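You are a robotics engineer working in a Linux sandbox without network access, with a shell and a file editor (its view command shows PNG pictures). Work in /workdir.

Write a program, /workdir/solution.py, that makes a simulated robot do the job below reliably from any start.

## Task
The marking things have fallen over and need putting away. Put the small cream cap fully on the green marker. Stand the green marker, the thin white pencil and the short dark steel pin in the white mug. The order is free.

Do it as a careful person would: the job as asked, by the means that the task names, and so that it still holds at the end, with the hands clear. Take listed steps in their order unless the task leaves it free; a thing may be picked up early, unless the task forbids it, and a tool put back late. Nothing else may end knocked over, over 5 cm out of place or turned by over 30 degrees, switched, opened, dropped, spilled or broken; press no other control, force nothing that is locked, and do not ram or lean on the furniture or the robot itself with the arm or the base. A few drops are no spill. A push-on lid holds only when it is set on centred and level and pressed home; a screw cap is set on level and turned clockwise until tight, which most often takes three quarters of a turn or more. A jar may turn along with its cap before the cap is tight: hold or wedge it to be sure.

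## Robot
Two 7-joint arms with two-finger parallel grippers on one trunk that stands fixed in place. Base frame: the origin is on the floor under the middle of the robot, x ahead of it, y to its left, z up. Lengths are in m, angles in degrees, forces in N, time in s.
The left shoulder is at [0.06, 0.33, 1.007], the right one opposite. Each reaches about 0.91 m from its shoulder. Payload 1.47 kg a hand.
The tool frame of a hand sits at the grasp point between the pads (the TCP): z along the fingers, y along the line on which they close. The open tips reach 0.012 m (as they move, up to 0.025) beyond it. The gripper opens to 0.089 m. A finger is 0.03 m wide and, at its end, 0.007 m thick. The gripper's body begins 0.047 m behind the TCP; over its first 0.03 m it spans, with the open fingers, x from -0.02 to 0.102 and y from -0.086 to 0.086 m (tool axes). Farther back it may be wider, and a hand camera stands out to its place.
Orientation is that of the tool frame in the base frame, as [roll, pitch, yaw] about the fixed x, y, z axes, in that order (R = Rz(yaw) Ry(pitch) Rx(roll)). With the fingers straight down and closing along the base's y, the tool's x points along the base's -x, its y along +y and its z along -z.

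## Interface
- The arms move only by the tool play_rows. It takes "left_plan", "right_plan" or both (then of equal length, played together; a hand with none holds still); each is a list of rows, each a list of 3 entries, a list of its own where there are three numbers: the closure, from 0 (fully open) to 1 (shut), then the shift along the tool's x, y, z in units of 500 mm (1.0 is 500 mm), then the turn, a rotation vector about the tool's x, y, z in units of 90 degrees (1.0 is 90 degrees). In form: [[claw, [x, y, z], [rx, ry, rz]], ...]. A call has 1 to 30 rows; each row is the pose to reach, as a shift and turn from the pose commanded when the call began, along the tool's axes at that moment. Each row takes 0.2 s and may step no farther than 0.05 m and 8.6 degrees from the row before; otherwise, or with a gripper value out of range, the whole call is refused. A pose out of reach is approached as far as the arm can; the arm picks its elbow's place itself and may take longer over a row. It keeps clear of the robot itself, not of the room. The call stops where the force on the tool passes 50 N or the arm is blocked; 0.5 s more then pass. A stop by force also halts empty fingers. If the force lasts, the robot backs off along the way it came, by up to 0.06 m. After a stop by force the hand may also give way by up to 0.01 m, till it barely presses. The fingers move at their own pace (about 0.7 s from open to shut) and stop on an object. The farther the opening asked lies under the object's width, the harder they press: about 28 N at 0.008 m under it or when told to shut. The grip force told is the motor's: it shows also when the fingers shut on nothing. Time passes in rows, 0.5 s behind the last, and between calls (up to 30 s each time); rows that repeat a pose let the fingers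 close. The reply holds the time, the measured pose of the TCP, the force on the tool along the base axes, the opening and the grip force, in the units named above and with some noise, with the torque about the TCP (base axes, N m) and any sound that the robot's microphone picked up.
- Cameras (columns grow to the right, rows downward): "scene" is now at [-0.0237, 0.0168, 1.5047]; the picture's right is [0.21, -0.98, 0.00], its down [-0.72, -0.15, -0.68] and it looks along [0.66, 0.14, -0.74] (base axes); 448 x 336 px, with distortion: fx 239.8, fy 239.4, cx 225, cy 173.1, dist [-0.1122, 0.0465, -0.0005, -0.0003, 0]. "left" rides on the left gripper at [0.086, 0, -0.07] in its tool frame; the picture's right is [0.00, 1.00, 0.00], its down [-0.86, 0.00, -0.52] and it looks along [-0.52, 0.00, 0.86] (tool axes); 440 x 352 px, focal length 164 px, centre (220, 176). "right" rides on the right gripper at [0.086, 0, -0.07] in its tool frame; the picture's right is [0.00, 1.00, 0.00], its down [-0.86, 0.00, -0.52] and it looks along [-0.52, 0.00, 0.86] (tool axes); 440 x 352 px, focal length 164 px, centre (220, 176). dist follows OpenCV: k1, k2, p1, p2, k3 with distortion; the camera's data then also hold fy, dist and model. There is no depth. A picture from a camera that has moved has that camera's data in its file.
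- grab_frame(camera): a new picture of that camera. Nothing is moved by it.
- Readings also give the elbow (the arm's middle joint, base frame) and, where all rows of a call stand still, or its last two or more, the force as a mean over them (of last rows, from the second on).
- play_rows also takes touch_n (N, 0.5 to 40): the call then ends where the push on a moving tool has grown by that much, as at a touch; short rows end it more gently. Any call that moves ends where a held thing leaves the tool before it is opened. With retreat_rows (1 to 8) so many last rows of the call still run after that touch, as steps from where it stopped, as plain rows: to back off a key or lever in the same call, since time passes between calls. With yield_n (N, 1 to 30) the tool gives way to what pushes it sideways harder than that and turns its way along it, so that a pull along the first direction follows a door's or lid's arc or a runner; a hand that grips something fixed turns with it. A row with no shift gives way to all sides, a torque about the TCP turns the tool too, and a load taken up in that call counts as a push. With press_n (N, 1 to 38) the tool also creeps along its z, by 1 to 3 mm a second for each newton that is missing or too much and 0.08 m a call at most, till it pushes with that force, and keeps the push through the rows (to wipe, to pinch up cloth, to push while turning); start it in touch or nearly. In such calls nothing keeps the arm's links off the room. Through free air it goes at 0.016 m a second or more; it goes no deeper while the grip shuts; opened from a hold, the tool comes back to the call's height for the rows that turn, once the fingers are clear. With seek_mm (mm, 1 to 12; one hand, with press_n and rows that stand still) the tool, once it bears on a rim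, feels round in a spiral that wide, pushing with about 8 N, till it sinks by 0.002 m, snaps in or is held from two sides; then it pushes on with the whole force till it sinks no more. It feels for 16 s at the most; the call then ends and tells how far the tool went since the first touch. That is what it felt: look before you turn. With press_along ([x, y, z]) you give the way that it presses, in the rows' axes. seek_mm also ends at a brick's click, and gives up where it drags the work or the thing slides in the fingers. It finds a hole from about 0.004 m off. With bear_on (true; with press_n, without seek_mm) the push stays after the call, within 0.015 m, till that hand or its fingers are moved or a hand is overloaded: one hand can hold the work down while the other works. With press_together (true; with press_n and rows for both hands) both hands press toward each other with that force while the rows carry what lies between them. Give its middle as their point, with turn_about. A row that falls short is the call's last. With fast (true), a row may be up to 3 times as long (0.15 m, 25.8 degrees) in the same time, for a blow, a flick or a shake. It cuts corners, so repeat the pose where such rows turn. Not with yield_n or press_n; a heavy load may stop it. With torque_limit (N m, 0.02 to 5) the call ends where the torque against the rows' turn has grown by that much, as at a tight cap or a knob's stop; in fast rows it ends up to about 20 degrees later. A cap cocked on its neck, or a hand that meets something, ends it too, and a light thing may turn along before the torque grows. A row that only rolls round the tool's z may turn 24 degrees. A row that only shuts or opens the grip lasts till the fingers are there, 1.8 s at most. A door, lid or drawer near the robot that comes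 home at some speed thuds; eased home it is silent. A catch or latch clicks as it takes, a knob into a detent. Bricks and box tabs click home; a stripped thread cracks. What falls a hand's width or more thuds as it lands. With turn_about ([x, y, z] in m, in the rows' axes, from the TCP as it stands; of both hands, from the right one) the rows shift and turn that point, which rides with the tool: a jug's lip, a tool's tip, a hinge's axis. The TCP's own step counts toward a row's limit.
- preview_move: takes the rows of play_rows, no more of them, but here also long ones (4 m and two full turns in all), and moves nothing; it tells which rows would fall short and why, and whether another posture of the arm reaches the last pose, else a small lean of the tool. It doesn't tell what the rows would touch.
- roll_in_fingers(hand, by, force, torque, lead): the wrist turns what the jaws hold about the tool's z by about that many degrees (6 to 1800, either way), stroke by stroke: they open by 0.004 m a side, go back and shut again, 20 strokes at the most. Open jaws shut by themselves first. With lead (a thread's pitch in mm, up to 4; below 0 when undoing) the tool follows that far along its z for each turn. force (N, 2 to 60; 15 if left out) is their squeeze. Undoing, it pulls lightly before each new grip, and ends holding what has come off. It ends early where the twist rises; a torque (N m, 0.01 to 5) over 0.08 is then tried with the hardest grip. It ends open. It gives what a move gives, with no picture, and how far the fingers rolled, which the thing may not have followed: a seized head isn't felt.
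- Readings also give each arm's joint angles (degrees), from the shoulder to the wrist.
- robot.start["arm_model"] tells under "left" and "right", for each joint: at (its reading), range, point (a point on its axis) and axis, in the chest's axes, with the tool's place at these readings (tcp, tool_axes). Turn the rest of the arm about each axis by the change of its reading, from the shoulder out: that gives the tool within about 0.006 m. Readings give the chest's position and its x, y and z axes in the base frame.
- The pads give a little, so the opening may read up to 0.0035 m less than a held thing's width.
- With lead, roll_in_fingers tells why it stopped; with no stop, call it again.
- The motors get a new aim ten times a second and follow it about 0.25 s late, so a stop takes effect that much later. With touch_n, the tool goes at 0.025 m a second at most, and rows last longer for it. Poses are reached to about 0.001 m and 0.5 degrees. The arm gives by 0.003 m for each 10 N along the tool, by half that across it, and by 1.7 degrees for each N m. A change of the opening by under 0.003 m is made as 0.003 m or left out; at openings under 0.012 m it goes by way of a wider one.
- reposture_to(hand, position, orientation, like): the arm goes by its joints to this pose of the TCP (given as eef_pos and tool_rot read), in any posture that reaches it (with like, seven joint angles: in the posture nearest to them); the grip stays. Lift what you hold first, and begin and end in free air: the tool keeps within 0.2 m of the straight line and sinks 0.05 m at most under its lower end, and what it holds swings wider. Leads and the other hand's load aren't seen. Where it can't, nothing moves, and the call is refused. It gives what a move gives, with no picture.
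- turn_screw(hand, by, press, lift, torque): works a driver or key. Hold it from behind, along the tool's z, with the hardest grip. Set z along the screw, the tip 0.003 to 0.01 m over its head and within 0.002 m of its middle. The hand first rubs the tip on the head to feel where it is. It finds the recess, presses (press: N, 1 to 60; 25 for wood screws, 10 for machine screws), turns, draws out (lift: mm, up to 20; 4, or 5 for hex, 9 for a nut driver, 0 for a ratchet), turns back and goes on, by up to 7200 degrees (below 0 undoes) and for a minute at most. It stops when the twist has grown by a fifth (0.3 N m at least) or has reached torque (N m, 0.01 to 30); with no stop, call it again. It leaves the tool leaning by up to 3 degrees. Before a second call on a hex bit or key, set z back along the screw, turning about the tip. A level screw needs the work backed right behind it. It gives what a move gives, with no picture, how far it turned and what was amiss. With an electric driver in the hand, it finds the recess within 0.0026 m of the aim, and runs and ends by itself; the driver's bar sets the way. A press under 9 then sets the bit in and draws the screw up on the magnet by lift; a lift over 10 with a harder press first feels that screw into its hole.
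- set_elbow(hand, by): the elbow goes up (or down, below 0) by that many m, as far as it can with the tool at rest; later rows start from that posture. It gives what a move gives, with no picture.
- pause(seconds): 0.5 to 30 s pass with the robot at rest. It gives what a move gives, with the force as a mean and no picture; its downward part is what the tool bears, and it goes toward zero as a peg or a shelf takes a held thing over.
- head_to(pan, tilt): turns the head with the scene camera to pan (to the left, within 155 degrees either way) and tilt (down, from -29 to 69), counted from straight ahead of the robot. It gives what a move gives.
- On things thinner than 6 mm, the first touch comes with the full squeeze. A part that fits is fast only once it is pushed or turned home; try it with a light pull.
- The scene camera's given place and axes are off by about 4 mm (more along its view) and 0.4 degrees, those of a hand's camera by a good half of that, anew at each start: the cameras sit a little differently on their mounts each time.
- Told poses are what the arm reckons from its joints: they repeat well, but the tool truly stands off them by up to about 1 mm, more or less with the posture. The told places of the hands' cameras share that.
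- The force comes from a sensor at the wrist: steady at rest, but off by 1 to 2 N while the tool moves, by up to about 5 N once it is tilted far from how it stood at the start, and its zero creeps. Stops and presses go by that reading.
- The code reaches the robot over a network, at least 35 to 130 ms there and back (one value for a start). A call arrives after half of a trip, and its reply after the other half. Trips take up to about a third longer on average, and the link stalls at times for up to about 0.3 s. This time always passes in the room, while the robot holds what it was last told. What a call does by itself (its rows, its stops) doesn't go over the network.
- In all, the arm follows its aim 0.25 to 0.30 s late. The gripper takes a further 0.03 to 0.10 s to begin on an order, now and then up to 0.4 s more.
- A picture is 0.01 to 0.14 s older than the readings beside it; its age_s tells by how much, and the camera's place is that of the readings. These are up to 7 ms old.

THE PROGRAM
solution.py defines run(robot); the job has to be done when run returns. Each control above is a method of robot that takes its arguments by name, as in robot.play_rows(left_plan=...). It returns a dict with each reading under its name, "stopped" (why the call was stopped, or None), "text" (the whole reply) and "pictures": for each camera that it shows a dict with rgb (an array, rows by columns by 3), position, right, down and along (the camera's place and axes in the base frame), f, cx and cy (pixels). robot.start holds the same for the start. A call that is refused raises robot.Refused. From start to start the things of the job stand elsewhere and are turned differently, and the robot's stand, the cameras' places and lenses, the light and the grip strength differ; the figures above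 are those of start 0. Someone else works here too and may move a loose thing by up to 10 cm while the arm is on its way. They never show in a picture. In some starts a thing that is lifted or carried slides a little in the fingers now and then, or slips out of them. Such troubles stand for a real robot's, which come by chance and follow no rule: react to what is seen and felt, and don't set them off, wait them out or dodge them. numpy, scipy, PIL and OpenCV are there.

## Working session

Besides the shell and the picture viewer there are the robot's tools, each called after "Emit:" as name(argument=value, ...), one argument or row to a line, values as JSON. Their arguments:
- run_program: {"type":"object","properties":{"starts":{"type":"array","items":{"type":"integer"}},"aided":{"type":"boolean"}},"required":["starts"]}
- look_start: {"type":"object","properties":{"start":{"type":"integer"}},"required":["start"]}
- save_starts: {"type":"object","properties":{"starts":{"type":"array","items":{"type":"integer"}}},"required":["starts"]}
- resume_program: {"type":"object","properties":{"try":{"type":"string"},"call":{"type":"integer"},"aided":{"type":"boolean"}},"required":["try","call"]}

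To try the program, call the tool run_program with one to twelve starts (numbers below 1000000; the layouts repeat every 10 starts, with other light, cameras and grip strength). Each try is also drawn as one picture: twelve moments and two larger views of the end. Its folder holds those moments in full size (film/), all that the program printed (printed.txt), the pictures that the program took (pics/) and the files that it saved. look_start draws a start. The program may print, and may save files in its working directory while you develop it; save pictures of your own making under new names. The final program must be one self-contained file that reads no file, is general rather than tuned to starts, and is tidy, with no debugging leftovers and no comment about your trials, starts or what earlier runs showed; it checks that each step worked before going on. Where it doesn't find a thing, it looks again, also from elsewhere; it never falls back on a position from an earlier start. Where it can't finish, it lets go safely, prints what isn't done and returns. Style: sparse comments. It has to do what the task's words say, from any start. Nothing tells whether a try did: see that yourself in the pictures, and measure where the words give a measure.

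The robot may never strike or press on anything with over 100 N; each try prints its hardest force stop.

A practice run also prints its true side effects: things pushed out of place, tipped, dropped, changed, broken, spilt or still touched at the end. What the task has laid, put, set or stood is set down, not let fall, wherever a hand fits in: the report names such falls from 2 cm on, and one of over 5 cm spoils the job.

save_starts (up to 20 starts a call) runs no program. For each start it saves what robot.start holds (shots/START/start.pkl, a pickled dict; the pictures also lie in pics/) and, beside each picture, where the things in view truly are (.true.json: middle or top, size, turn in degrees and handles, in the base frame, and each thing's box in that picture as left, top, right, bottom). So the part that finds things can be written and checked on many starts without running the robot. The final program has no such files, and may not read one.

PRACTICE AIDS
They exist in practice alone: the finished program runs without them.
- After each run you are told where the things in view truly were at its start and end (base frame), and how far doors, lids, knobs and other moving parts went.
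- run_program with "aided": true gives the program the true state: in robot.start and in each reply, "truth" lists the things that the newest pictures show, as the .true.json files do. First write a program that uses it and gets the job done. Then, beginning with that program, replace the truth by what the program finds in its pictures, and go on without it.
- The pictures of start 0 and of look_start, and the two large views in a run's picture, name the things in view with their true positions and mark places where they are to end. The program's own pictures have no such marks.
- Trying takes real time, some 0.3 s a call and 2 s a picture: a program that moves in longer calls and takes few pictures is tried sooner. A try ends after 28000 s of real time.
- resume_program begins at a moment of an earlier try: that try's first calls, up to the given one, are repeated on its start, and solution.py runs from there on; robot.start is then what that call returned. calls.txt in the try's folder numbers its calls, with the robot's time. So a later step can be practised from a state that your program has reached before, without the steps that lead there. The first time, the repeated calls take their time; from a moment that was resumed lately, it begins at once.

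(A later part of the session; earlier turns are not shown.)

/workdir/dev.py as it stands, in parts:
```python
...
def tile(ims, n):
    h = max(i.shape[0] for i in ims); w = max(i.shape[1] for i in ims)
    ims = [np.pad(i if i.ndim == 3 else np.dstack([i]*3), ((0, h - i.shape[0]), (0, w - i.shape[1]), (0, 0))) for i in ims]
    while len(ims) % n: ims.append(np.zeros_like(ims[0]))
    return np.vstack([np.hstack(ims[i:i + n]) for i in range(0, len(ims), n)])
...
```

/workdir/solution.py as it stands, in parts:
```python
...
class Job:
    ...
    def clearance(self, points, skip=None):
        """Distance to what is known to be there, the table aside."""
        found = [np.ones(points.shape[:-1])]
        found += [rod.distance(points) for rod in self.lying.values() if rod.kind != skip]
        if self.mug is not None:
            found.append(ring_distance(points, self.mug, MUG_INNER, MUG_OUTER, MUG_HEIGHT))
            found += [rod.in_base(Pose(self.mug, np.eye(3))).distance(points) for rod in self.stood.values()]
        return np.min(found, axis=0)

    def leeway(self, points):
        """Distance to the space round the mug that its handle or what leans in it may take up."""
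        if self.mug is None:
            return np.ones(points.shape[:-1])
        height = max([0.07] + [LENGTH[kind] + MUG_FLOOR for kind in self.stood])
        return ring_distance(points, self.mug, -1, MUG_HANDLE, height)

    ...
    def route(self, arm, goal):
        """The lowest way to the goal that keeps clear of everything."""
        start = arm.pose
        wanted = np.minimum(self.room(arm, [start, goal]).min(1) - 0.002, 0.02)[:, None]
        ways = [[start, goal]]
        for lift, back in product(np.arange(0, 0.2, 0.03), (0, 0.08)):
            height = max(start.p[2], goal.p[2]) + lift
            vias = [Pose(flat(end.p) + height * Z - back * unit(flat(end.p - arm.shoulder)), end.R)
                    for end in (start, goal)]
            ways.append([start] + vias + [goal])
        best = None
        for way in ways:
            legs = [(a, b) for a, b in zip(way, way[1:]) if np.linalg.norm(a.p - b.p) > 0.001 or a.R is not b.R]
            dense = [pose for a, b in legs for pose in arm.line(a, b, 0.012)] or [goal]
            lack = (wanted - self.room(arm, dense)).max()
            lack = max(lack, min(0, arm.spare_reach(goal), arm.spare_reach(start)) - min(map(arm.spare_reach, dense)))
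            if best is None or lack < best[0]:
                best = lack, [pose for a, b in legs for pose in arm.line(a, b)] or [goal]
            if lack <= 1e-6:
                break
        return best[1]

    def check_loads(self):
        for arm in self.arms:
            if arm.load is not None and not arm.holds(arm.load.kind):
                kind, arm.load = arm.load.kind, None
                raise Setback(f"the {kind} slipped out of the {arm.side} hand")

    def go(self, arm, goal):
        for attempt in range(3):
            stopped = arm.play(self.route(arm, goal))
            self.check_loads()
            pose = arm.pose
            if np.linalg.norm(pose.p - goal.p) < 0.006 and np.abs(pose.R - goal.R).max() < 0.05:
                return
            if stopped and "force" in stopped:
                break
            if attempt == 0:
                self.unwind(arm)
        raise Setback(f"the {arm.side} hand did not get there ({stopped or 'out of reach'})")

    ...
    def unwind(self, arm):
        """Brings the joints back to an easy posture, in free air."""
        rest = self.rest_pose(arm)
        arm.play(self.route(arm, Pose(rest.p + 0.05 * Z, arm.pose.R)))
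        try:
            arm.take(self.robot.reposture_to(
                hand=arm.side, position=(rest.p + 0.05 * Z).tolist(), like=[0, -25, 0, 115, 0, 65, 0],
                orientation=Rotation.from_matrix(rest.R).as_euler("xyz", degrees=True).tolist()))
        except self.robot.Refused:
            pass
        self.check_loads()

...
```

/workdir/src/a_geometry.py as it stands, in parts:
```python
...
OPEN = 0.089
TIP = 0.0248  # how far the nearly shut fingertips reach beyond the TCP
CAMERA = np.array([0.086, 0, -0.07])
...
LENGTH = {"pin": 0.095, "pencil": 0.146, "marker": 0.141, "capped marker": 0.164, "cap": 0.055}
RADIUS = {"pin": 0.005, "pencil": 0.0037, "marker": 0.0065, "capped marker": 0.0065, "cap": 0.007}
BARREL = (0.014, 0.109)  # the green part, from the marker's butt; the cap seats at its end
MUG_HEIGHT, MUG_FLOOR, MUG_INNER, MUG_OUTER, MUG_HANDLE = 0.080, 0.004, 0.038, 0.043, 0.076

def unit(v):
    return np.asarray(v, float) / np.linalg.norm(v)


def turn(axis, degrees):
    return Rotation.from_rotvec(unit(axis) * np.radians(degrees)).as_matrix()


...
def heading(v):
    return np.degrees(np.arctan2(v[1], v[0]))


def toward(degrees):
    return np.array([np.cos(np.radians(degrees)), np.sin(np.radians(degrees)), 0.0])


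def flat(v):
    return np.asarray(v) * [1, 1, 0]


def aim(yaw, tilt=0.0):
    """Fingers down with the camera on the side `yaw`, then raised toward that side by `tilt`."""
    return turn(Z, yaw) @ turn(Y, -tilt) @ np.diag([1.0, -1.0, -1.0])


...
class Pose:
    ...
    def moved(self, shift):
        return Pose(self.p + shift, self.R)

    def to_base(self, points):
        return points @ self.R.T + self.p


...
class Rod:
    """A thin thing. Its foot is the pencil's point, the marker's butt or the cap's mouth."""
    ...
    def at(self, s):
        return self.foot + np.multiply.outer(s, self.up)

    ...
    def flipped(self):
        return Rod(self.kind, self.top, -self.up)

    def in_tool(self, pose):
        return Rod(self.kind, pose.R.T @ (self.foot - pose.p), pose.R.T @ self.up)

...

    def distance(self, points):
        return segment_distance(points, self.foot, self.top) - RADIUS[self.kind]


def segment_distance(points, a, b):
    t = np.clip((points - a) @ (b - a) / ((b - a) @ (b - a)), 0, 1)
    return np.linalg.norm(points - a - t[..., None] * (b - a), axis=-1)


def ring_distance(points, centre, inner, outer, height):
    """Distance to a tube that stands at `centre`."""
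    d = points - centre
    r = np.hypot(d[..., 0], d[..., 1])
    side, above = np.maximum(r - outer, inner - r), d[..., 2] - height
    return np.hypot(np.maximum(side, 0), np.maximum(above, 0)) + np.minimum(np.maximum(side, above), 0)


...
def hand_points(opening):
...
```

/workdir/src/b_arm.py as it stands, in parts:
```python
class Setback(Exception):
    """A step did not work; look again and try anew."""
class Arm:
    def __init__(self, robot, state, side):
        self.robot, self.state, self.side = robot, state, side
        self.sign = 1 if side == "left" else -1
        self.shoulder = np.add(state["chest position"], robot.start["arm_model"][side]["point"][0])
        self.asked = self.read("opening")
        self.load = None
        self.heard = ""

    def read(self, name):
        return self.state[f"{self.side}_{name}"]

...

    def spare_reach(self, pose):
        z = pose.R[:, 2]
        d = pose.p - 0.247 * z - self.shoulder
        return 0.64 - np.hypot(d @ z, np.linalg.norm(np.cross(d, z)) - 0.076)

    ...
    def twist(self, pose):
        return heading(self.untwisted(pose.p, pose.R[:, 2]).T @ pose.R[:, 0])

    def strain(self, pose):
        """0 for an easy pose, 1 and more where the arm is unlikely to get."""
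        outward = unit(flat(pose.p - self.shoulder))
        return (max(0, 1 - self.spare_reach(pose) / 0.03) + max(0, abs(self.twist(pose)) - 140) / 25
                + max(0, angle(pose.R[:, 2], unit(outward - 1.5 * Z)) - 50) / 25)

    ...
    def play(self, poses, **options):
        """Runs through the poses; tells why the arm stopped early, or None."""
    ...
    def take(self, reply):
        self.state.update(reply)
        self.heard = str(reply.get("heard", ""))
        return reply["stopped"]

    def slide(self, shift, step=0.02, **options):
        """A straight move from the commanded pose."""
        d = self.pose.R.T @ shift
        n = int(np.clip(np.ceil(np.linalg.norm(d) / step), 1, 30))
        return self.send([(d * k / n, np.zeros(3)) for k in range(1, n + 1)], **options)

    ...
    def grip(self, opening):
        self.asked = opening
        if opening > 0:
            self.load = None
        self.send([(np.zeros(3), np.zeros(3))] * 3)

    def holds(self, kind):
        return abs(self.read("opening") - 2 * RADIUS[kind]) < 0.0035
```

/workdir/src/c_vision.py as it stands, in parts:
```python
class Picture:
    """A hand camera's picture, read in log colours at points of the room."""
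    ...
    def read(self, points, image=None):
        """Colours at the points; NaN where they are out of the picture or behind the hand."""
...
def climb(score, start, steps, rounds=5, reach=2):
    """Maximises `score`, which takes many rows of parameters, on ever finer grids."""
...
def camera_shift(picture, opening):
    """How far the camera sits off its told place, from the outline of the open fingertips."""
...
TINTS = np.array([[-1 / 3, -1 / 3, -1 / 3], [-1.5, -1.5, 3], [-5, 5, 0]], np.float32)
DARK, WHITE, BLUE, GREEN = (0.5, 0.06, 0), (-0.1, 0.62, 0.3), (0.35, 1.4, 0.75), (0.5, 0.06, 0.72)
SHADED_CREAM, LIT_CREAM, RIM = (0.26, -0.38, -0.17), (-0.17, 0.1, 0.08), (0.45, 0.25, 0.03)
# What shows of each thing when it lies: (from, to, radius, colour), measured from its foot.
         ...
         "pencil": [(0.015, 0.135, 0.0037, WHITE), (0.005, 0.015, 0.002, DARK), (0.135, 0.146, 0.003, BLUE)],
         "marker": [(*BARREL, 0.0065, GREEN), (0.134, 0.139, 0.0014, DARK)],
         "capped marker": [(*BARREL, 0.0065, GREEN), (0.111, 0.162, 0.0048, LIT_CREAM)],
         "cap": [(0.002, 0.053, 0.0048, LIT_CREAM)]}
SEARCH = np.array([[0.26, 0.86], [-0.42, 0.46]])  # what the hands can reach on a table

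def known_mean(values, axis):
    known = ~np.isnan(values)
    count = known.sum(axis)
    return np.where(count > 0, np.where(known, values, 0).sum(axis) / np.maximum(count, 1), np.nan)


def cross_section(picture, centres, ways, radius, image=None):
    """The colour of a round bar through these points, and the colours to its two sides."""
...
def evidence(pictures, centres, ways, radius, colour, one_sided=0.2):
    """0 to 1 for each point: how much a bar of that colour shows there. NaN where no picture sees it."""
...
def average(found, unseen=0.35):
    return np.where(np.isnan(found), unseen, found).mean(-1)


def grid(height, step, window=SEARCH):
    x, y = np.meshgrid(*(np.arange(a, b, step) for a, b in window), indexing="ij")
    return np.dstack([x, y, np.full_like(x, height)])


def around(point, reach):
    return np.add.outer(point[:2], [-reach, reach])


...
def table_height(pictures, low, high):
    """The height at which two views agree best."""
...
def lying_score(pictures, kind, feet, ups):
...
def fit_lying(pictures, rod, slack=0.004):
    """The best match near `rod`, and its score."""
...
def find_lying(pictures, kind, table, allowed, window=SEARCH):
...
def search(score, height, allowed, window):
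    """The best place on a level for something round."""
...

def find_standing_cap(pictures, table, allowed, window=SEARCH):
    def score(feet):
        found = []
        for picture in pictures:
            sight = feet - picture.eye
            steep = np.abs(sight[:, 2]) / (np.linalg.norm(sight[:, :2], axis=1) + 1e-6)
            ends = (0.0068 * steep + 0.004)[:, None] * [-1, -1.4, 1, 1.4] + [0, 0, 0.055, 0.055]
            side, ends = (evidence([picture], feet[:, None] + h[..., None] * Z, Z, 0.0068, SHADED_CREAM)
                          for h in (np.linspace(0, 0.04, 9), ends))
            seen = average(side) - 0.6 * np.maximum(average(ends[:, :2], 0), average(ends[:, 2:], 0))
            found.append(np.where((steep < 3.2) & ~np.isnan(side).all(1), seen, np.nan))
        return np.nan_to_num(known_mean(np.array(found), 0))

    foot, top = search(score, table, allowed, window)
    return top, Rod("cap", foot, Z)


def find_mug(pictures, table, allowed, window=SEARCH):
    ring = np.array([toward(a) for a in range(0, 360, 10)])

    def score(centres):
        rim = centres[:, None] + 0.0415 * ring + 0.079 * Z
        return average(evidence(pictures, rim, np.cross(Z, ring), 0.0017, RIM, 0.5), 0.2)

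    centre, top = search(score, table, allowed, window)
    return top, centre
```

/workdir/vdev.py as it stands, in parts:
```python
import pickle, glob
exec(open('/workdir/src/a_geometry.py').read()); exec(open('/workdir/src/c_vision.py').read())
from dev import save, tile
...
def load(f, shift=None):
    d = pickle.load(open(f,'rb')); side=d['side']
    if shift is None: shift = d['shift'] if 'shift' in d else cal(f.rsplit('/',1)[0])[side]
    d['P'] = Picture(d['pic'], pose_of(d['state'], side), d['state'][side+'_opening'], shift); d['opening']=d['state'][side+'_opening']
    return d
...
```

View /workdir/v/a.png

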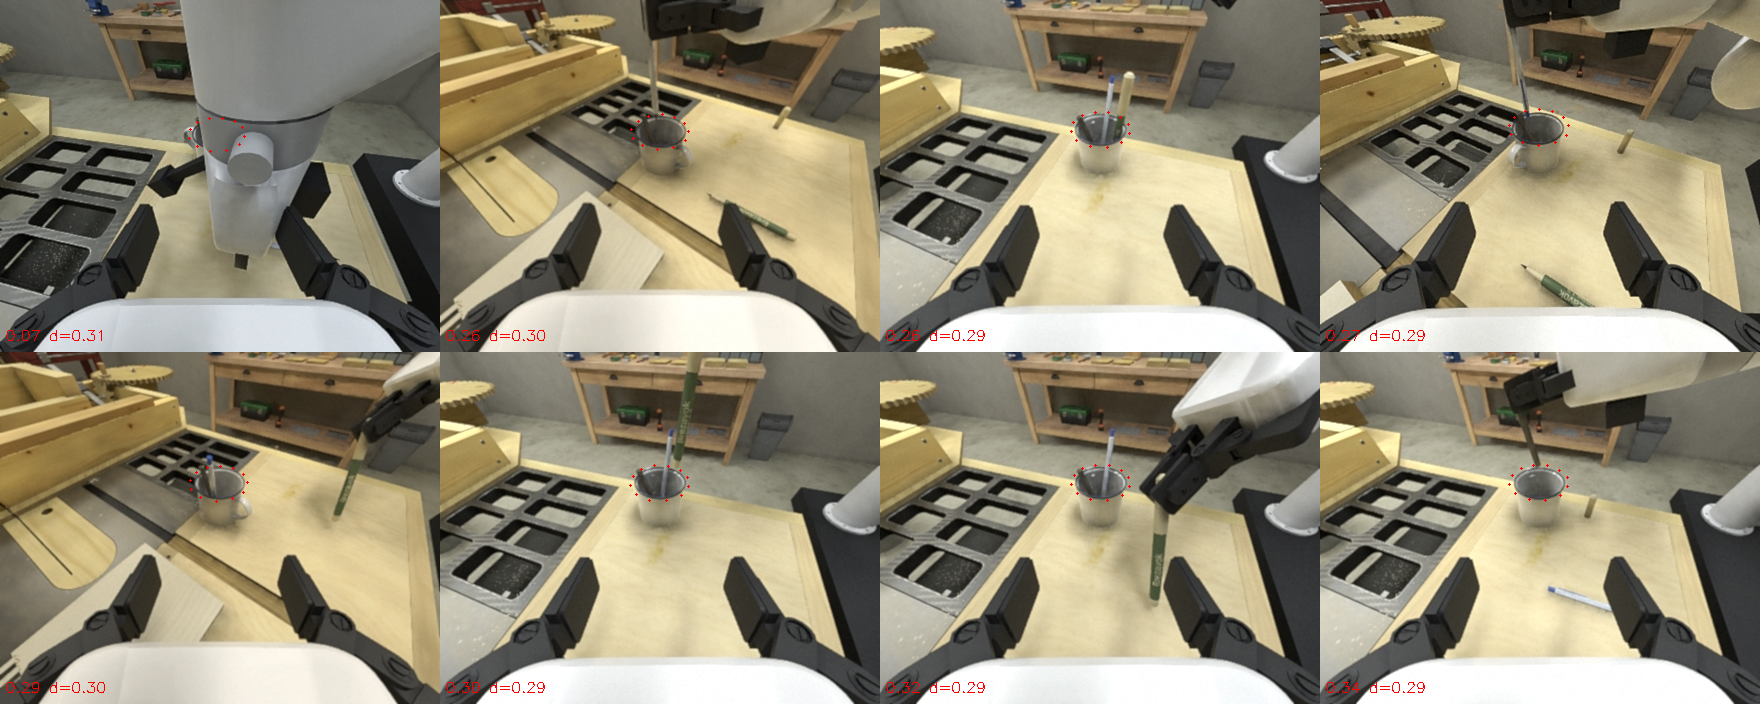

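```bash
cd /workdir && cp -r src src_v1 && python - <<'E'
s=open('src/a_geometry.py').read()
s=s.replace('"capped marker": 0.0065, "cap": 0.007}','"capped marker": 0.007, "cap": 0.007}')
s=s.replace("BARREL = (0.014, 0.109)  # the green part, from the marker's butt; the cap seats at its end\n",
"SEAT = 0.032  # how far the cap goes over the marker's tip\n"
'LEAN = {"pin": 15, "pencil": 6, "marker": 6, "capped marker": 6}  # steep enough not to slide in the mug\n')
open('src/a_geometry.py','w').write(s)

s=open('src/c_vision.py').read()
s=s.replace('(*BARREL, 0.0065, GREEN), (0.134, 0.139','(0.012, 0.108, 0.0065, GREEN), (0.133, 0.138').replace('(*BARREL,','(0.012, 0.108,')
s=s.replace('DARK, WHITE, BLUE, GREEN = (0.5, 0.06, 0)','DARK, WHITE, BLUE, GREEN = (0.42, 0.05, 0)').replace('(0.45, 0.25, 0.03)','(0.25, 0.15, 0.02)')
a=s.index('def find_standing_cap')
s=s[:a]+'''def find_standing_cap(pictures, table, allowed, window=SEARCH):
    def score(feet):
        found = []
        for picture in pictures:
            sight = feet - picture.eye
            steep = np.abs(sight[:, 2:]) / (np.linalg.norm(sight[:, :2], axis=1, keepdims=True) + 1e-6)
            bulge = 0.006 * steep
            side, ends = (evidence([picture], feet[:, None] + h[..., None] * Z, Z, 0.0068, SHADED_CREAM) for h in
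                          (np.linspace(0.002, 0.052, 11) - 0.8 * bulge,
                           (bulge + 0.004) * [-1, -1.5, 1, 1.5] + [0, 0, 0.055, 0.055]))
            seen = average(side) - 0.6 * np.maximum(average(ends[:, :2], 0), average(ends[:, 2:], 0))
            found.append(np.where((steep[:, 0] < 3.2) & (np.isnan(side).mean(1) < 0.4), seen, np.nan))
        count = (~np.isnan(found)).sum(0)
        return np.nansum(found, 0) / np.maximum(count, min(len(pictures), 2))

    foot, top = search(score, table, allowed, window)
    return top, Rod("cap", foot, Z)


def mouth_darkness(picture, cap):
    """How much darker the middle of the cap's foot end is than the cap's back."""
    spots = 0.002 * np.array([Z, -Z, np.cross(cap.up, Z), np.cross(Z, cap.up), 0 * Z])
    mouth = picture.read(cap.at(np.linspace(-0.003, 0.004, 8))[:, None] + spots).mean((1, 2))
    return np.nan_to_num(np.nanmean(picture.read(cap.at(np.linspace(0.01, 0.04, 8)) + 0.007 * Z)) - mouth).max()


def find_mug(pictures, table, allowed, window=SEARCH):
    """By its dark rim, and its near wall, which is warmer in colour than its inside."""
    ring = np.array([toward(a) for a in range(0, 360, 10)])

    def score(centres):
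        rim, found = centres[:, None] + 0.079 * Z, []
        for picture in pictures:
            near = flat(picture.eye - centres)
            near = np.stack([near @ turn(Z, a) for a in range(-50, 51, 25)], 1) / np.linalg.norm(near, axis=1)[:, None, None]
            warm = (picture.read(rim + 0.028 * near) - picture.read(rim + 0.041 * near - 0.03 * Z)) @ TINTS[1]
            line = evidence([picture], rim + 0.0425 * ring, np.cross(Z, ring), 0.0012, RIM, 0.3)
            seen = average(line, 0.2) * (0.3 + 0.7 * average(np.clip(warm / 0.3, 0, 1), 0.5))
            found.append(np.where(np.isnan(line).mean(1) < 0.4, seen, np.nan))
        return np.nan_to_num(known_mean(np.array(found), 0))

    centre, top = search(score, table, allowed, window)
    return top, centre


def wood_margins(pictures, table, rods=()):
    """A function that tells how far inside the bare table top points are (below 0: outside)."""
    step = 0.005
    points = grid(table, step)
    wood = np.zeros(points.shape[:2], bool)
    for picture in pictures:
        tints = picture.read(points) @ TINTS.T
        off = tints - np.median(tints[tints[..., 0] < np.nanpercentile(tints[..., 0], 25)], axis=0)
        wood |= (off[..., 0] < 0.5) & (np.abs(off[..., 1]) < 0.22)
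    for rod in rods:
        wood |= rod.distance(points) < 0.012
    wood = ndimage.binary_opening(ndimage.median_filter(wood, 3), iterations=2)
    margins = step * (ndimage.distance_transform_edt(wood) - ndimage.distance_transform_edt(~wood))
    return lambda at: ndimage.map_coordinates(margins, np.moveaxis(at[..., :2] - SEARCH[:, 0], -1, 0) / step,
                                              order=1, cval=-1)


def arrival(picture, before, centres, ways, radius):
    """0 to 1 for each point: how much a bar shows there that the earlier picture lacks."""
    inner, sides = cross_section(picture, centres, ways, radius, picture.clear - before.clear)
    a, b = ((inner - side) @ TINTS.T * [1, 0.7, 0.7] for side in sides)
    return np.tanh(np.sqrt(np.maximum((a * b).sum(-1), 0)) / 0.22)


def fit_held(rod, pose, score, slack, pivot=40):
    """The held rod as it best fits `score`; between flat pads it can only slide and swivel."""
    side = np.cross(pose.R[:, 1], rod.up)
    pad = (pose.to_base(0.018 * Z) - rod.foot) @ rod.up

    def place(rows):
        ups = rod.up * np.cos(rows[:, 2:]) + side * np.sin(rows[:, 2:])
        return rod.at(pad) + rows[:, 1:2] * side + (rows[:, :1] - pad) * ups, ups

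    def rated(rows):
        feet, ups = place(rows)
        return score(feet[:, None], ups[:, None]) - np.abs(rows) @ [2, 4, 0.12]

    rows = np.array(list(product(np.arange(-0.012, 0.0121, 0.003), np.arange(-slack, slack + 1e-4, 0.002),
                                 np.radians(np.arange(-pivot, pivot + 1, 1.5)))))
    best, top = climb(rated, rows[np.argmax(rated(rows))], [0.0015, 0.001, 0.015], 4)
    return top, Rod(rod.kind, *(v[0] for v in place(best[None])))


def fit_newcomer(picture, before, rod, pose, length, slack):
    """A held rod whose lowest `length` has come into view since the earlier picture."""
    radius = 0.0068 if rod.kind == "cap" else RADIUS[rod.kind]
    s = np.linspace(0.008 if rod.kind == "pencil" else 0.001, length, 24)[:, None]

    def score(feet, ups):
        body = average(arrival(picture, before, feet + s * ups, ups, radius))
        return body - 0.25 * average(arrival(picture, before, feet - np.c_[[0.004, 0.006, 0.009]] * ups, ups, radius), 0)

    return fit_held(rod, pose, score, slack)


def fit_held_marker(picture, marker, pose):
    """The marker's front, as the hand with the cap sees it."""
    def score(feet, ups):
        inner, sides = cross_section(picture, feet + np.linspace(0.086, 0.106, 6)[:, None] * ups, ups, 0.0065, picture.whole)
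        green = np.tanh(np.minimum(*((inner - side) @ TINTS[2] for side in sides)) / 0.5)
        inner, sides = cross_section(picture, feet + np.c_[[0.135, 0.138]] * ups, ups, 0.001, picture.whole)
        dark = np.tanh(np.minimum(*((inner - side) @ TINTS[0] for side in sides)) / 0.8)
        return (average(green, 0) + average(dark, 0)) / 2

    return fit_held(marker, pose, score, 0.004, 30)


def find_in_mug(pictures, mug, kind):
    """The best match among all the ways that the thing can lean in the mug."""
    reach = MUG_INNER - RADIUS[kind]
    feet = [r * reach * toward(a) for r, step in ((0, 360), (0.35, 45), (0.7, 20), (1, 15)) for a in range(0, 360, step)]
    feet, rests = np.moveaxis(list(product(feet, [reach * toward(a) for a in range(0, 360, 6)])), 1, 0)
    height = np.minimum(np.sqrt(LENGTH[kind] ** 2 - ((rests - feet) ** 2).sum(1)), MUG_HEIGHT - MUG_FLOOR)
    ups = rests - feet + height[:, None] * Z
    feet, ups = (mug + feet + MUG_FLOOR * Z)[:, None], (ups / np.linalg.norm(ups, axis=1, keepdims=True))[:, None]
    a, b, colour = IN_MUG[kind]
    points, found = feet + np.linspace(a, b, 16)[:, None] * ups, []
    for picture in pictures:
        rise = np.maximum(mug[2] + MUG_HEIGHT - points[..., 2:], 0) / (picture.eye[2] - points[..., 2:])
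        hidden = (rise[..., 0] > 0) & (np.linalg.norm(flat(points + rise * (picture.eye - points) - mug), axis=-1) > 0.036)
        found.append(np.where(hidden, np.nan, evidence([picture], points, ups, RADIUS[kind], colour, 0.35)))
    scores = average(np.concatenate(found, axis=1), 0.25)
    best = np.argmax(scores)
    return scores[best], Rod(kind, feet[best, 0] - mug, ups[best, 0])
'''
s=s.replace('SEARCH = np','''IN_MUG = {"pin": (0.01, 0.094, DARK), "pencil": (0.02, 0.13, (-0.25, 0.2, 0.08)),
          "marker": (0.035, 0.105, (0.3, -0.2, 0.6)), "capped marker": (0.05, 0.108, (0.3, -0.2, 0.6))}
SEARCH = np''',1)
open('src/c_vision.py','w').write(s)

s=open('src/b_arm.py').read()
s=s.replace('''        self.heard = ""

''','''        self.heard = ""
        self.shifts = []

''',1)
a=s.index('    def distance(self'); b=s.index('    def spare_reach')
s=s[:a]+'''    def picture(self, reply):
        data, opening = reply["pictures"][self.side], self.read("opening")
        if opening > 0.085 and len(self.shifts) < 3:
            self.shifts.append(camera_shift(Picture(data, self.pose, opening), opening))
        return Picture(data, self.pose, opening, np.median(self.shifts or [np.zeros(3)], axis=0))

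    def look(self):
        return self.picture(self.robot.grab_frame(camera=self.side))

    def distance(self, points, pose=None):
        """From this arm as it stands, or as it would with the hand at `pose`."""
        elbow = np.array(self.read("elbow")) if pose is None else self.shoulder + [0.15, 0, 0.25]
        pose = pose or self.pose
        wrist = pose.to_base(-0.25 * Z)
        parts = [(pose.p, pose.to_base(-0.06 * Z), 0.03), (pose.to_base(-0.08 * Z), wrist, 0.06),
                 (pose.to_base(-0.08 * Z), pose.to_base(CAMERA), 0.025), (wrist, elbow, 0.09),
                 (pose.to_base(-0.05 * Z + 0.05 * Y), pose.to_base(-0.05 * Z - 0.05 * Y), 0.03)]
        if self.load is not None:
            parts.append((pose.to_base(self.load.foot), pose.to_base(self.load.top), 0.008))
        return np.min([segment_distance(points, a, b) - r for a, b, r in parts], axis=0)

'''+s[b:]
open('src/b_arm.py','w').write(s)
E
cat > src/d_job.py <<'E'


def cheapest(options):
    return min(options, key=lambda option: option[0])


def short_of(value, wanted):
    """0 where the value is as large as wanted, 1 where it is down to nothing."""
    return max(0.0, 1 - value / wanted)


class Job:
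    def __init__(self, robot):
        self.robot = robot
        self.state = dict(robot.start)
        self.left, self.right = self.arms = [Arm(robot, self.state, side) for side in ("left", "right")]
        self.table = table_height([arm.picture(robot.start) for arm in self.arms],
                                  0.55, min(arm.pose.p[2] for arm in self.arms) - 0.1)
        self.table_felt = False
        self.margin = self.mug = self.home = None
        self.lying = {}
        self.stood = {}  # measured from the mug's base
        self.mistaken = []
        self.capped = False

    def other(self, arm):
        return self.right if arm is self.left else self.left

    @property
    def marker(self):
        return "capped marker" if self.capped else "marker"

    # ---- free space and travel

    def clearance(self, points, skip=None):
        """Distance to what is known to be there, the table aside."""
        found = [np.ones(points.shape[:-1])]
        found += [rod.distance(points) for rod in self.lying.values() if rod.kind != skip]
        if self.mug is not None:
            found.append(ring_distance(points, self.mug, MUG_INNER, MUG_OUTER, MUG_HEIGHT))
            found += [rod.distance(points - self.mug) for rod in self.stood.values()]
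        return np.min(found, axis=0)

    def leeway(self, points):
        """Distance to the space round the mug that its handle or what leans in it may take up."""
        if self.mug is None:
            return np.ones(points.shape[:-1])
        height = max([0.07] + [LENGTH[kind] + MUG_FLOOR for kind in self.stood])
        return ring_distance(points, self.mug, -1, MUG_HANDLE, height)

    def room(self, arm, poses):
        outline = arm.outline()
        points = np.array([pose.to_base(outline) for pose in poses])
        return np.array([self.clearance(points).min(1), self.leeway(points).min(1) + 0.005,
                         points[..., 2].min(1) - self.table, self.other(arm).distance(points).min(1)])

    def lifted_clear(self, arm, pose):
        raised = [pose.moved(h * Z) for h in np.arange(0, 0.13, 0.02)]
        return raised[np.argmax(np.minimum(self.room(arm, raised)[:3].min(0), 0.015))]

    def route(self, arm, goal):
        """The lowest way to the goal that keeps clear of everything."""
        start = arm.pose
        wanted = np.minimum(self.room(arm, [start, goal]).min(1) - 0.002, 0.02)[:, None]
        ways = [[start, goal]]
        for lift, back in product(np.arange(0, 0.2, 0.03), (0, 0.06)):
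            height = max(start.p[2], goal.p[2]) + lift
            vias = [Pose(flat(end.p) + height * Z - back * unit(flat(end.p - arm.shoulder)), end.R)
                    for end in (start, goal)]
            ways.append([start] + vias + [goal])
        best = None
        for way in ways:
            legs = [(a, b) for a, b in zip(way, way[1:]) if np.linalg.norm(a.p - b.p) > 0.001 or a.R is not b.R]
            dense = [pose for a, b in legs for pose in arm.line(a, b, 0.012)] or [goal]
            lack = (wanted - self.room(arm, dense)).max()
            lack = max(lack, min(0, arm.spare_reach(goal), arm.spare_reach(start)) - min(map(arm.spare_reach, dense)))
            if best is None or lack < best[0]:
                best = lack, [pose for a, b in legs for pose in arm.line(a, b)] or [goal]
            if lack <= 1e-6:
                break
        return best[1]

    def check_loads(self):
        for arm in self.arms:
            if arm.load is not None and not arm.holds(arm.load.kind):
                kind, arm.load = arm.load.kind, None
                raise Setback(f"the {kind} slipped out of the {arm.side} hand")

    def go(self, arm, goal, within=0.006):
        stopped = None
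        for attempt in range(4):
            pose = arm.pose
            if np.linalg.norm(pose.p - goal.p) < within and np.abs(pose.R - goal.R).max() < 8 * within:
                return
            if attempt == 3 or "force" in (stopped or ""):
                break
            if attempt == 2:
                self.unwind(arm)
            stopped = arm.play(self.route(arm, goal))
            self.check_loads()
        raise Setback(f"the {arm.side} hand did not get there ({stopped or 'out of reach'})")

    def rest_pose(self, arm):
        return Pose(np.array([0.42, arm.sign * 0.36, max(1.1, self.table + 0.23)]), aim(-arm.sign * 20, 25))

    def make_way(self, arm):
        self.go(arm, self.rest_pose(arm), 0.03)

    def unwind(self, arm):
        """Brings the joints back to an easy posture, in free air."""
        rest = self.rest_pose(arm)
        place = rest.p + 0.05 * Z if arm.load is None else flat(self.home) + rest.p[2] * Z + 0.05 * Z
        arm.play(self.route(arm, Pose(place, arm.pose.R)))
        try:
            arm.take(self.robot.reposture_to(
                hand=arm.side, position=place.tolist(), like=[0, -25, 0, 115, 0, 65, 0],
                orientation=Rotation.from_matrix(rest.R).as_euler("xyz", degrees=True).tolist()))
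        except self.robot.Refused:
            pass
        self.check_loads()

    # ---- looking

    def overview(self, places):
        pictures = []
        for arm in sorted(self.arms, key=lambda a: a.pose.p[2]):
            if abs(arm.pose.p[1]) < 0.25:
                self.make_way(arm)
        for arm in self.arms:
            for x, y, tilt in places:
                view = Pose(np.array([x, arm.sign * y, self.table + 0.19]), aim(-arm.sign * 10, tilt))
                self.go(arm, self.lifted_clear(arm, view), 0.02)
                arm.grip(OPEN)
                pictures.append(arm.look())
            self.make_way(arm)
        return pictures

    def find(self, pictures, kind, window=SEARCH):
        """The likeliest place on the table where the thing is, and how well it matches."""
        def allowed(points):
            free = self.margin(points) > -0.02
            if self.mug is not None:
                free &= np.linalg.norm(flat(points - self.mug), axis=-1) > MUG_OUTER
            for rod in self.mistaken:
                free &= (rod.kind != kind) | (np.linalg.norm(flat(points - rod.middle), axis=-1) > 0.04)
            for rod in self.lying.values():
                free &= (rod.kind == kind) | (segment_distance(flat(points), flat(rod.foot), flat(rod.top) + 1e-6) > 0.009)
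            return free

        fits = [find_standing_cap(pictures, self.table, allowed, window)] if kind == "cap" else []
        if not fits or fits[0][0] < 0.75:
            fits.append(find_lying(pictures, kind, self.table, allowed, window))
        return max(fits, key=lambda fit: fit[0])

    def level(self, pictures):
        """Refines the table's height by where the views of a lying thing cross."""
        for kind in ("marker", "pencil", "pin"):
            for picture in pictures:
                score, rod = self.find([picture], kind)
                if score > 0.55:
                    sight = (rod.middle - picture.eye) / (rod.middle - picture.eye)[2]
                    rises = np.arange(-0.016, 0.016, 0.001)
                    scores = lying_score(pictures, kind, rod.foot + rises[:, None] * sight, np.tile(rod.up, (len(rises), 1)))
                    self.table += rises[np.argmax(scores)]
                    return

    def survey(self):
        """Looks the table over for the mug and for all that is not in it."""
        pictures, self.looked_in = [], False
        for places in VIEWS:
            pictures += self.overview(places)
            self.lying = {}
            self.margin = wood_margins(pictures, self.table)
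            if self.home is None:
                self.level(pictures)
            score, mug = find_mug(pictures, self.table, lambda points: self.margin(points) > -0.06)
            self.mug = mug if score > 0.22 else None
            for kind in (self.marker, "pencil", "pin", "cap")[:4 - self.capped]:
                score, rod = self.find(pictures, kind)
                if score > (0.6 if kind in self.stood else 0.42):
                    self.lying[kind] = rod
                    self.stood.pop(kind, None)
            if self.mug is not None and not self.missing():
                break
        if self.lying:
            self.margin = wood_margins(pictures, self.table, self.lying.values())
        if self.home is None and self.lying:
            self.home = flat(np.mean([rod.middle for rod in self.lying.values()], axis=0))

    def missing(self):
        kinds = (self.marker, "pencil", "pin", "cap")[:4 - self.capped]
        return [kind for kind in kinds if kind not in self.lying and kind not in self.stood]

    def locate_mug(self, pictures):
        score, mug = find_mug(pictures, self.table, lambda points: self.margin(points) > -0.06, around(self.mug, 0.03))
        if score < 0.22:
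            raise Setback("the mug is not where it was")
        self.mug = mug

    def look_in_mug(self):
        """Tells what is seen standing in the mug."""
        arm = min(self.arms, key=lambda a: np.linalg.norm(a.shoulder - self.mug))
        self.make_way(self.other(arm))
        pictures = []
        for side in (-50, 0, 50):
            yaw = heading(self.mug - arm.shoulder)
            R = aim(yaw, 45)
            view = Pose(self.mug + 0.3 * Z - 0.11 * toward(yaw + side) - R @ CAMERA, R)
            self.go(arm, self.lifted_clear(arm, view), 0.04)
            arm.grip(OPEN)
            pictures.append(arm.look())
        self.make_way(arm)
        self.locate_mug(pictures)
        fits = {kind: find_in_mug(pictures, self.mug, kind) for kind in ("pin", "pencil", self.marker)}
        return {kind: rod for kind, (score, rod) in fits.items() if score > 0.4 and kind not in self.lying}

    def inspect(self, arm, rod, yaw):
        """Finds the thing anew from close by."""
        R = aim(yaw)
        offset = 0.08 * R[:, 1] if rod.upright else -0.05 * R[:, 0]
        views = [Pose(flat(rod.middle) + (self.table + 0.11) * Z + k * offset, R) for k in (1, -1)[:1 + rod.upright]]
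        pictures = []
        for view in views:
            self.go(arm, self.lifted_clear(arm, view), 0.02)
            pictures.append(arm.look())
        score, found = self.find(pictures, rod.kind, around(rod.middle, 0.13))
        if score < 0.55:
            self.mistaken = self.mistaken[-2:] + [rod]
            raise Setback(f"the {rod.kind} is not where it seemed to be")
        if found.kind == "cap" and not found.upright:
            found = self.sense_of(arm, found)
        self.lying[rod.kind] = found
        return found

    def sense_of(self, arm, cap):
        """Looks at both ends of the lying cap to tell which is the mouth."""
        views = [[Pose(cap.middle + 0.17 * Z - 0.13 * end.up - R @ CAMERA, R) for end in (cap, cap.flipped())]
                 for R in (aim(heading(cap.up) + a, 20) for a in (90, -90))]
        darkness = []
        for end, view in zip((cap, cap.flipped()), min(views, key=lambda pair: abs(arm.twist(pair[0])))):
            self.go(arm, self.lifted_clear(arm, view), 0.03)
            darkness.append(mouth_darkness(arm.look(), end))
        return cap if darkness[0] > darkness[1] else cap.flipped()

    def confirm(self, arm, rod):
        picture = arm.look()
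        if rod.upright:
            score, found = find_standing_cap([picture], self.table, lambda p: p[..., 2] > 0, around(rod.foot, 0.012))
        else:
            score, found = fit_lying([picture], rod, 0.02)
        if score < 0.45 or np.linalg.norm(found.middle - rod.middle) > 0.009:
            raise Setback(f"the {rod.kind} has moved")

    # ---- picking up and putting down

    def hand_cost(self, arm, pose, kind):
        points = pose.to_base(hand_points(JAWS))
        return (max(arm.strain(pose), arm.strain(pose.moved(0.03 * Z))) + 0.3 * np.linalg.norm(pose.p - arm.shoulder)
                + 1.25 * short_of(self.clearance(points, kind).min(), 0.01)
                + 0.4 * min(short_of(self.leeway(points).min(), 0.01), 2))

    def grasps(self, rod, arms, any_way=False):
        """Grasps that suit the next step; a lying thing has the camera over the end that is to go up."""
        if rod.upright:
            for yaw, tilt, arm in product(range(0, 360, 15), (0, 20), arms):
                R = aim(yaw, tilt)
                pose = Pose(flat(rod.foot) + (self.table + 0.035) * Z - 0.018 * R[:, 2], R)
                yield self.hand_cost(arm, pose, rod.kind) + tilt / 50 + abs(yaw - 90) / 900, arm, rod, pose
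            return
        for_capping = rod.kind in ("cap", "marker") and not self.cap_lost
        places = LENGTH[rod.kind] * np.array([0.5, 0.65, 0.8, 0.95]) if any_way else HOLDS[rod.kind if for_capping else rod.kind.replace("capped ", "").replace("marker", "capped marker")]
        for flip, s, arm in product((False, True)[:1 + (any_way or not for_capping)], places, arms):
            one = rod.flipped() if flip else rod
            pose = Pose(flat(one.at(s)) + (self.table + TIP + 0.001) * Z, aim(heading(one.up)))
            cost = self.hand_cost(arm, pose, rod.kind) + 3 * abs(s - places[0])
            if not (any_way or for_capping):
                cost += 0.4 * (flip and rod.kind != "pin") + 2 * max(0, np.linalg.norm(self.mug - arm.shoulder) - 0.7)
            yield cost, arm, rod if any_way else one, pose

    def pick(self, kind, arms):
        """Picks the thing up as its next step needs it, after laying it out better if need be."""
        if kind not in self.lying:
            raise Setback(f"the {kind} is not in sight")
        for shifted in range(3):
            rod = self.lying[kind]
            cost, arm, _, pose = cheapest(self.grasps(rod, arms))
            free = [a for a in self.arms if a.load is None]
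            if cost > 1:
                cost, arm, _, pose = cheapest(self.grasps(rod, free, True))
            if self.other(arm).load is None:
                self.make_way(self.other(arm))
            rod = self.inspect(arm, rod, heading(pose.R[:, 0]))
            direct, anyhow = cheapest(self.grasps(rod, arms)), cheapest(self.grasps(rod, free, True))
            if direct[0] < max(1.0, anyhow[0] + 0.2) or shifted == 2 or rod.upright:
                return self.grasp(*direct[1:])
            self.put_down(self.grasp(*anyhow[1:]), arms)

    def lower(self, arm, goal, doubt):
        """Goes down gently till it touches; tells how far above the goal that was, or None."""
        top = goal.moved(doubt * Z)
        quick = arm.line(arm.pose, top, 0.005)
        if arm.play(quick, touch_n=4) or arm.slide(-(doubt + 0.007) * Z, 0.001, touch_n=2.5):
            return arm.pose.p[2] - goal.p[2]
        return None

    def grasp(self, arm, rod, pose):
        if self.other(arm).load is None:
            self.make_way(self.other(arm))
        arm.grip(JAWS)
        self.go(arm, pose.moved((0.04 if rod.upright else 0.03) * Z), 0.002)
        self.confirm(arm, rod)
        if rod.upright:
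            blocked = arm.play(arm.line(arm.pose, pose, 0.005), touch_n=3)
        else:
            above = self.lower(arm, pose, 0.003 if self.table_felt else 0.008)
            blocked = above is not None and above > (0.003 if self.table_felt else 0.007)
            if above is not None and not blocked:
                self.feel_table(arm.pose.p[2] - TIP)
            arm.play([Pose(flat(pose.p) + (self.table + TIP + 0.001 + 0.03 * blocked) * Z, pose.R)])
        if blocked:
            raise Setback(f"something is in the way of the fingers at the {rod.kind}")
        if not rod.upright:
            score, found = fit_lying([arm.look()], Rod(rod.kind, flat(rod.foot) + (self.table + RADIUS[rod.kind]) * Z, rod.up), 0.02) if rod is self.lying[rod.kind] else (0, rod)
        arm.grip(0)
        if not arm.holds(rod.kind):
            arm.grip(JAWS)
            arm.slide(0.06 * Z)
            raise Setback(f"the {rod.kind} was not where the fingers closed")
        arm.load = rod.in_tool(arm.pose)
        arm.load.foot[1] = arm.load.up[1] = 0
        del self.lying[rod.kind]
        arm.slide(0.03 * Z, 0.008)
        self.check_loads()
        return arm
E
echo
```

```text
(no output)
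```

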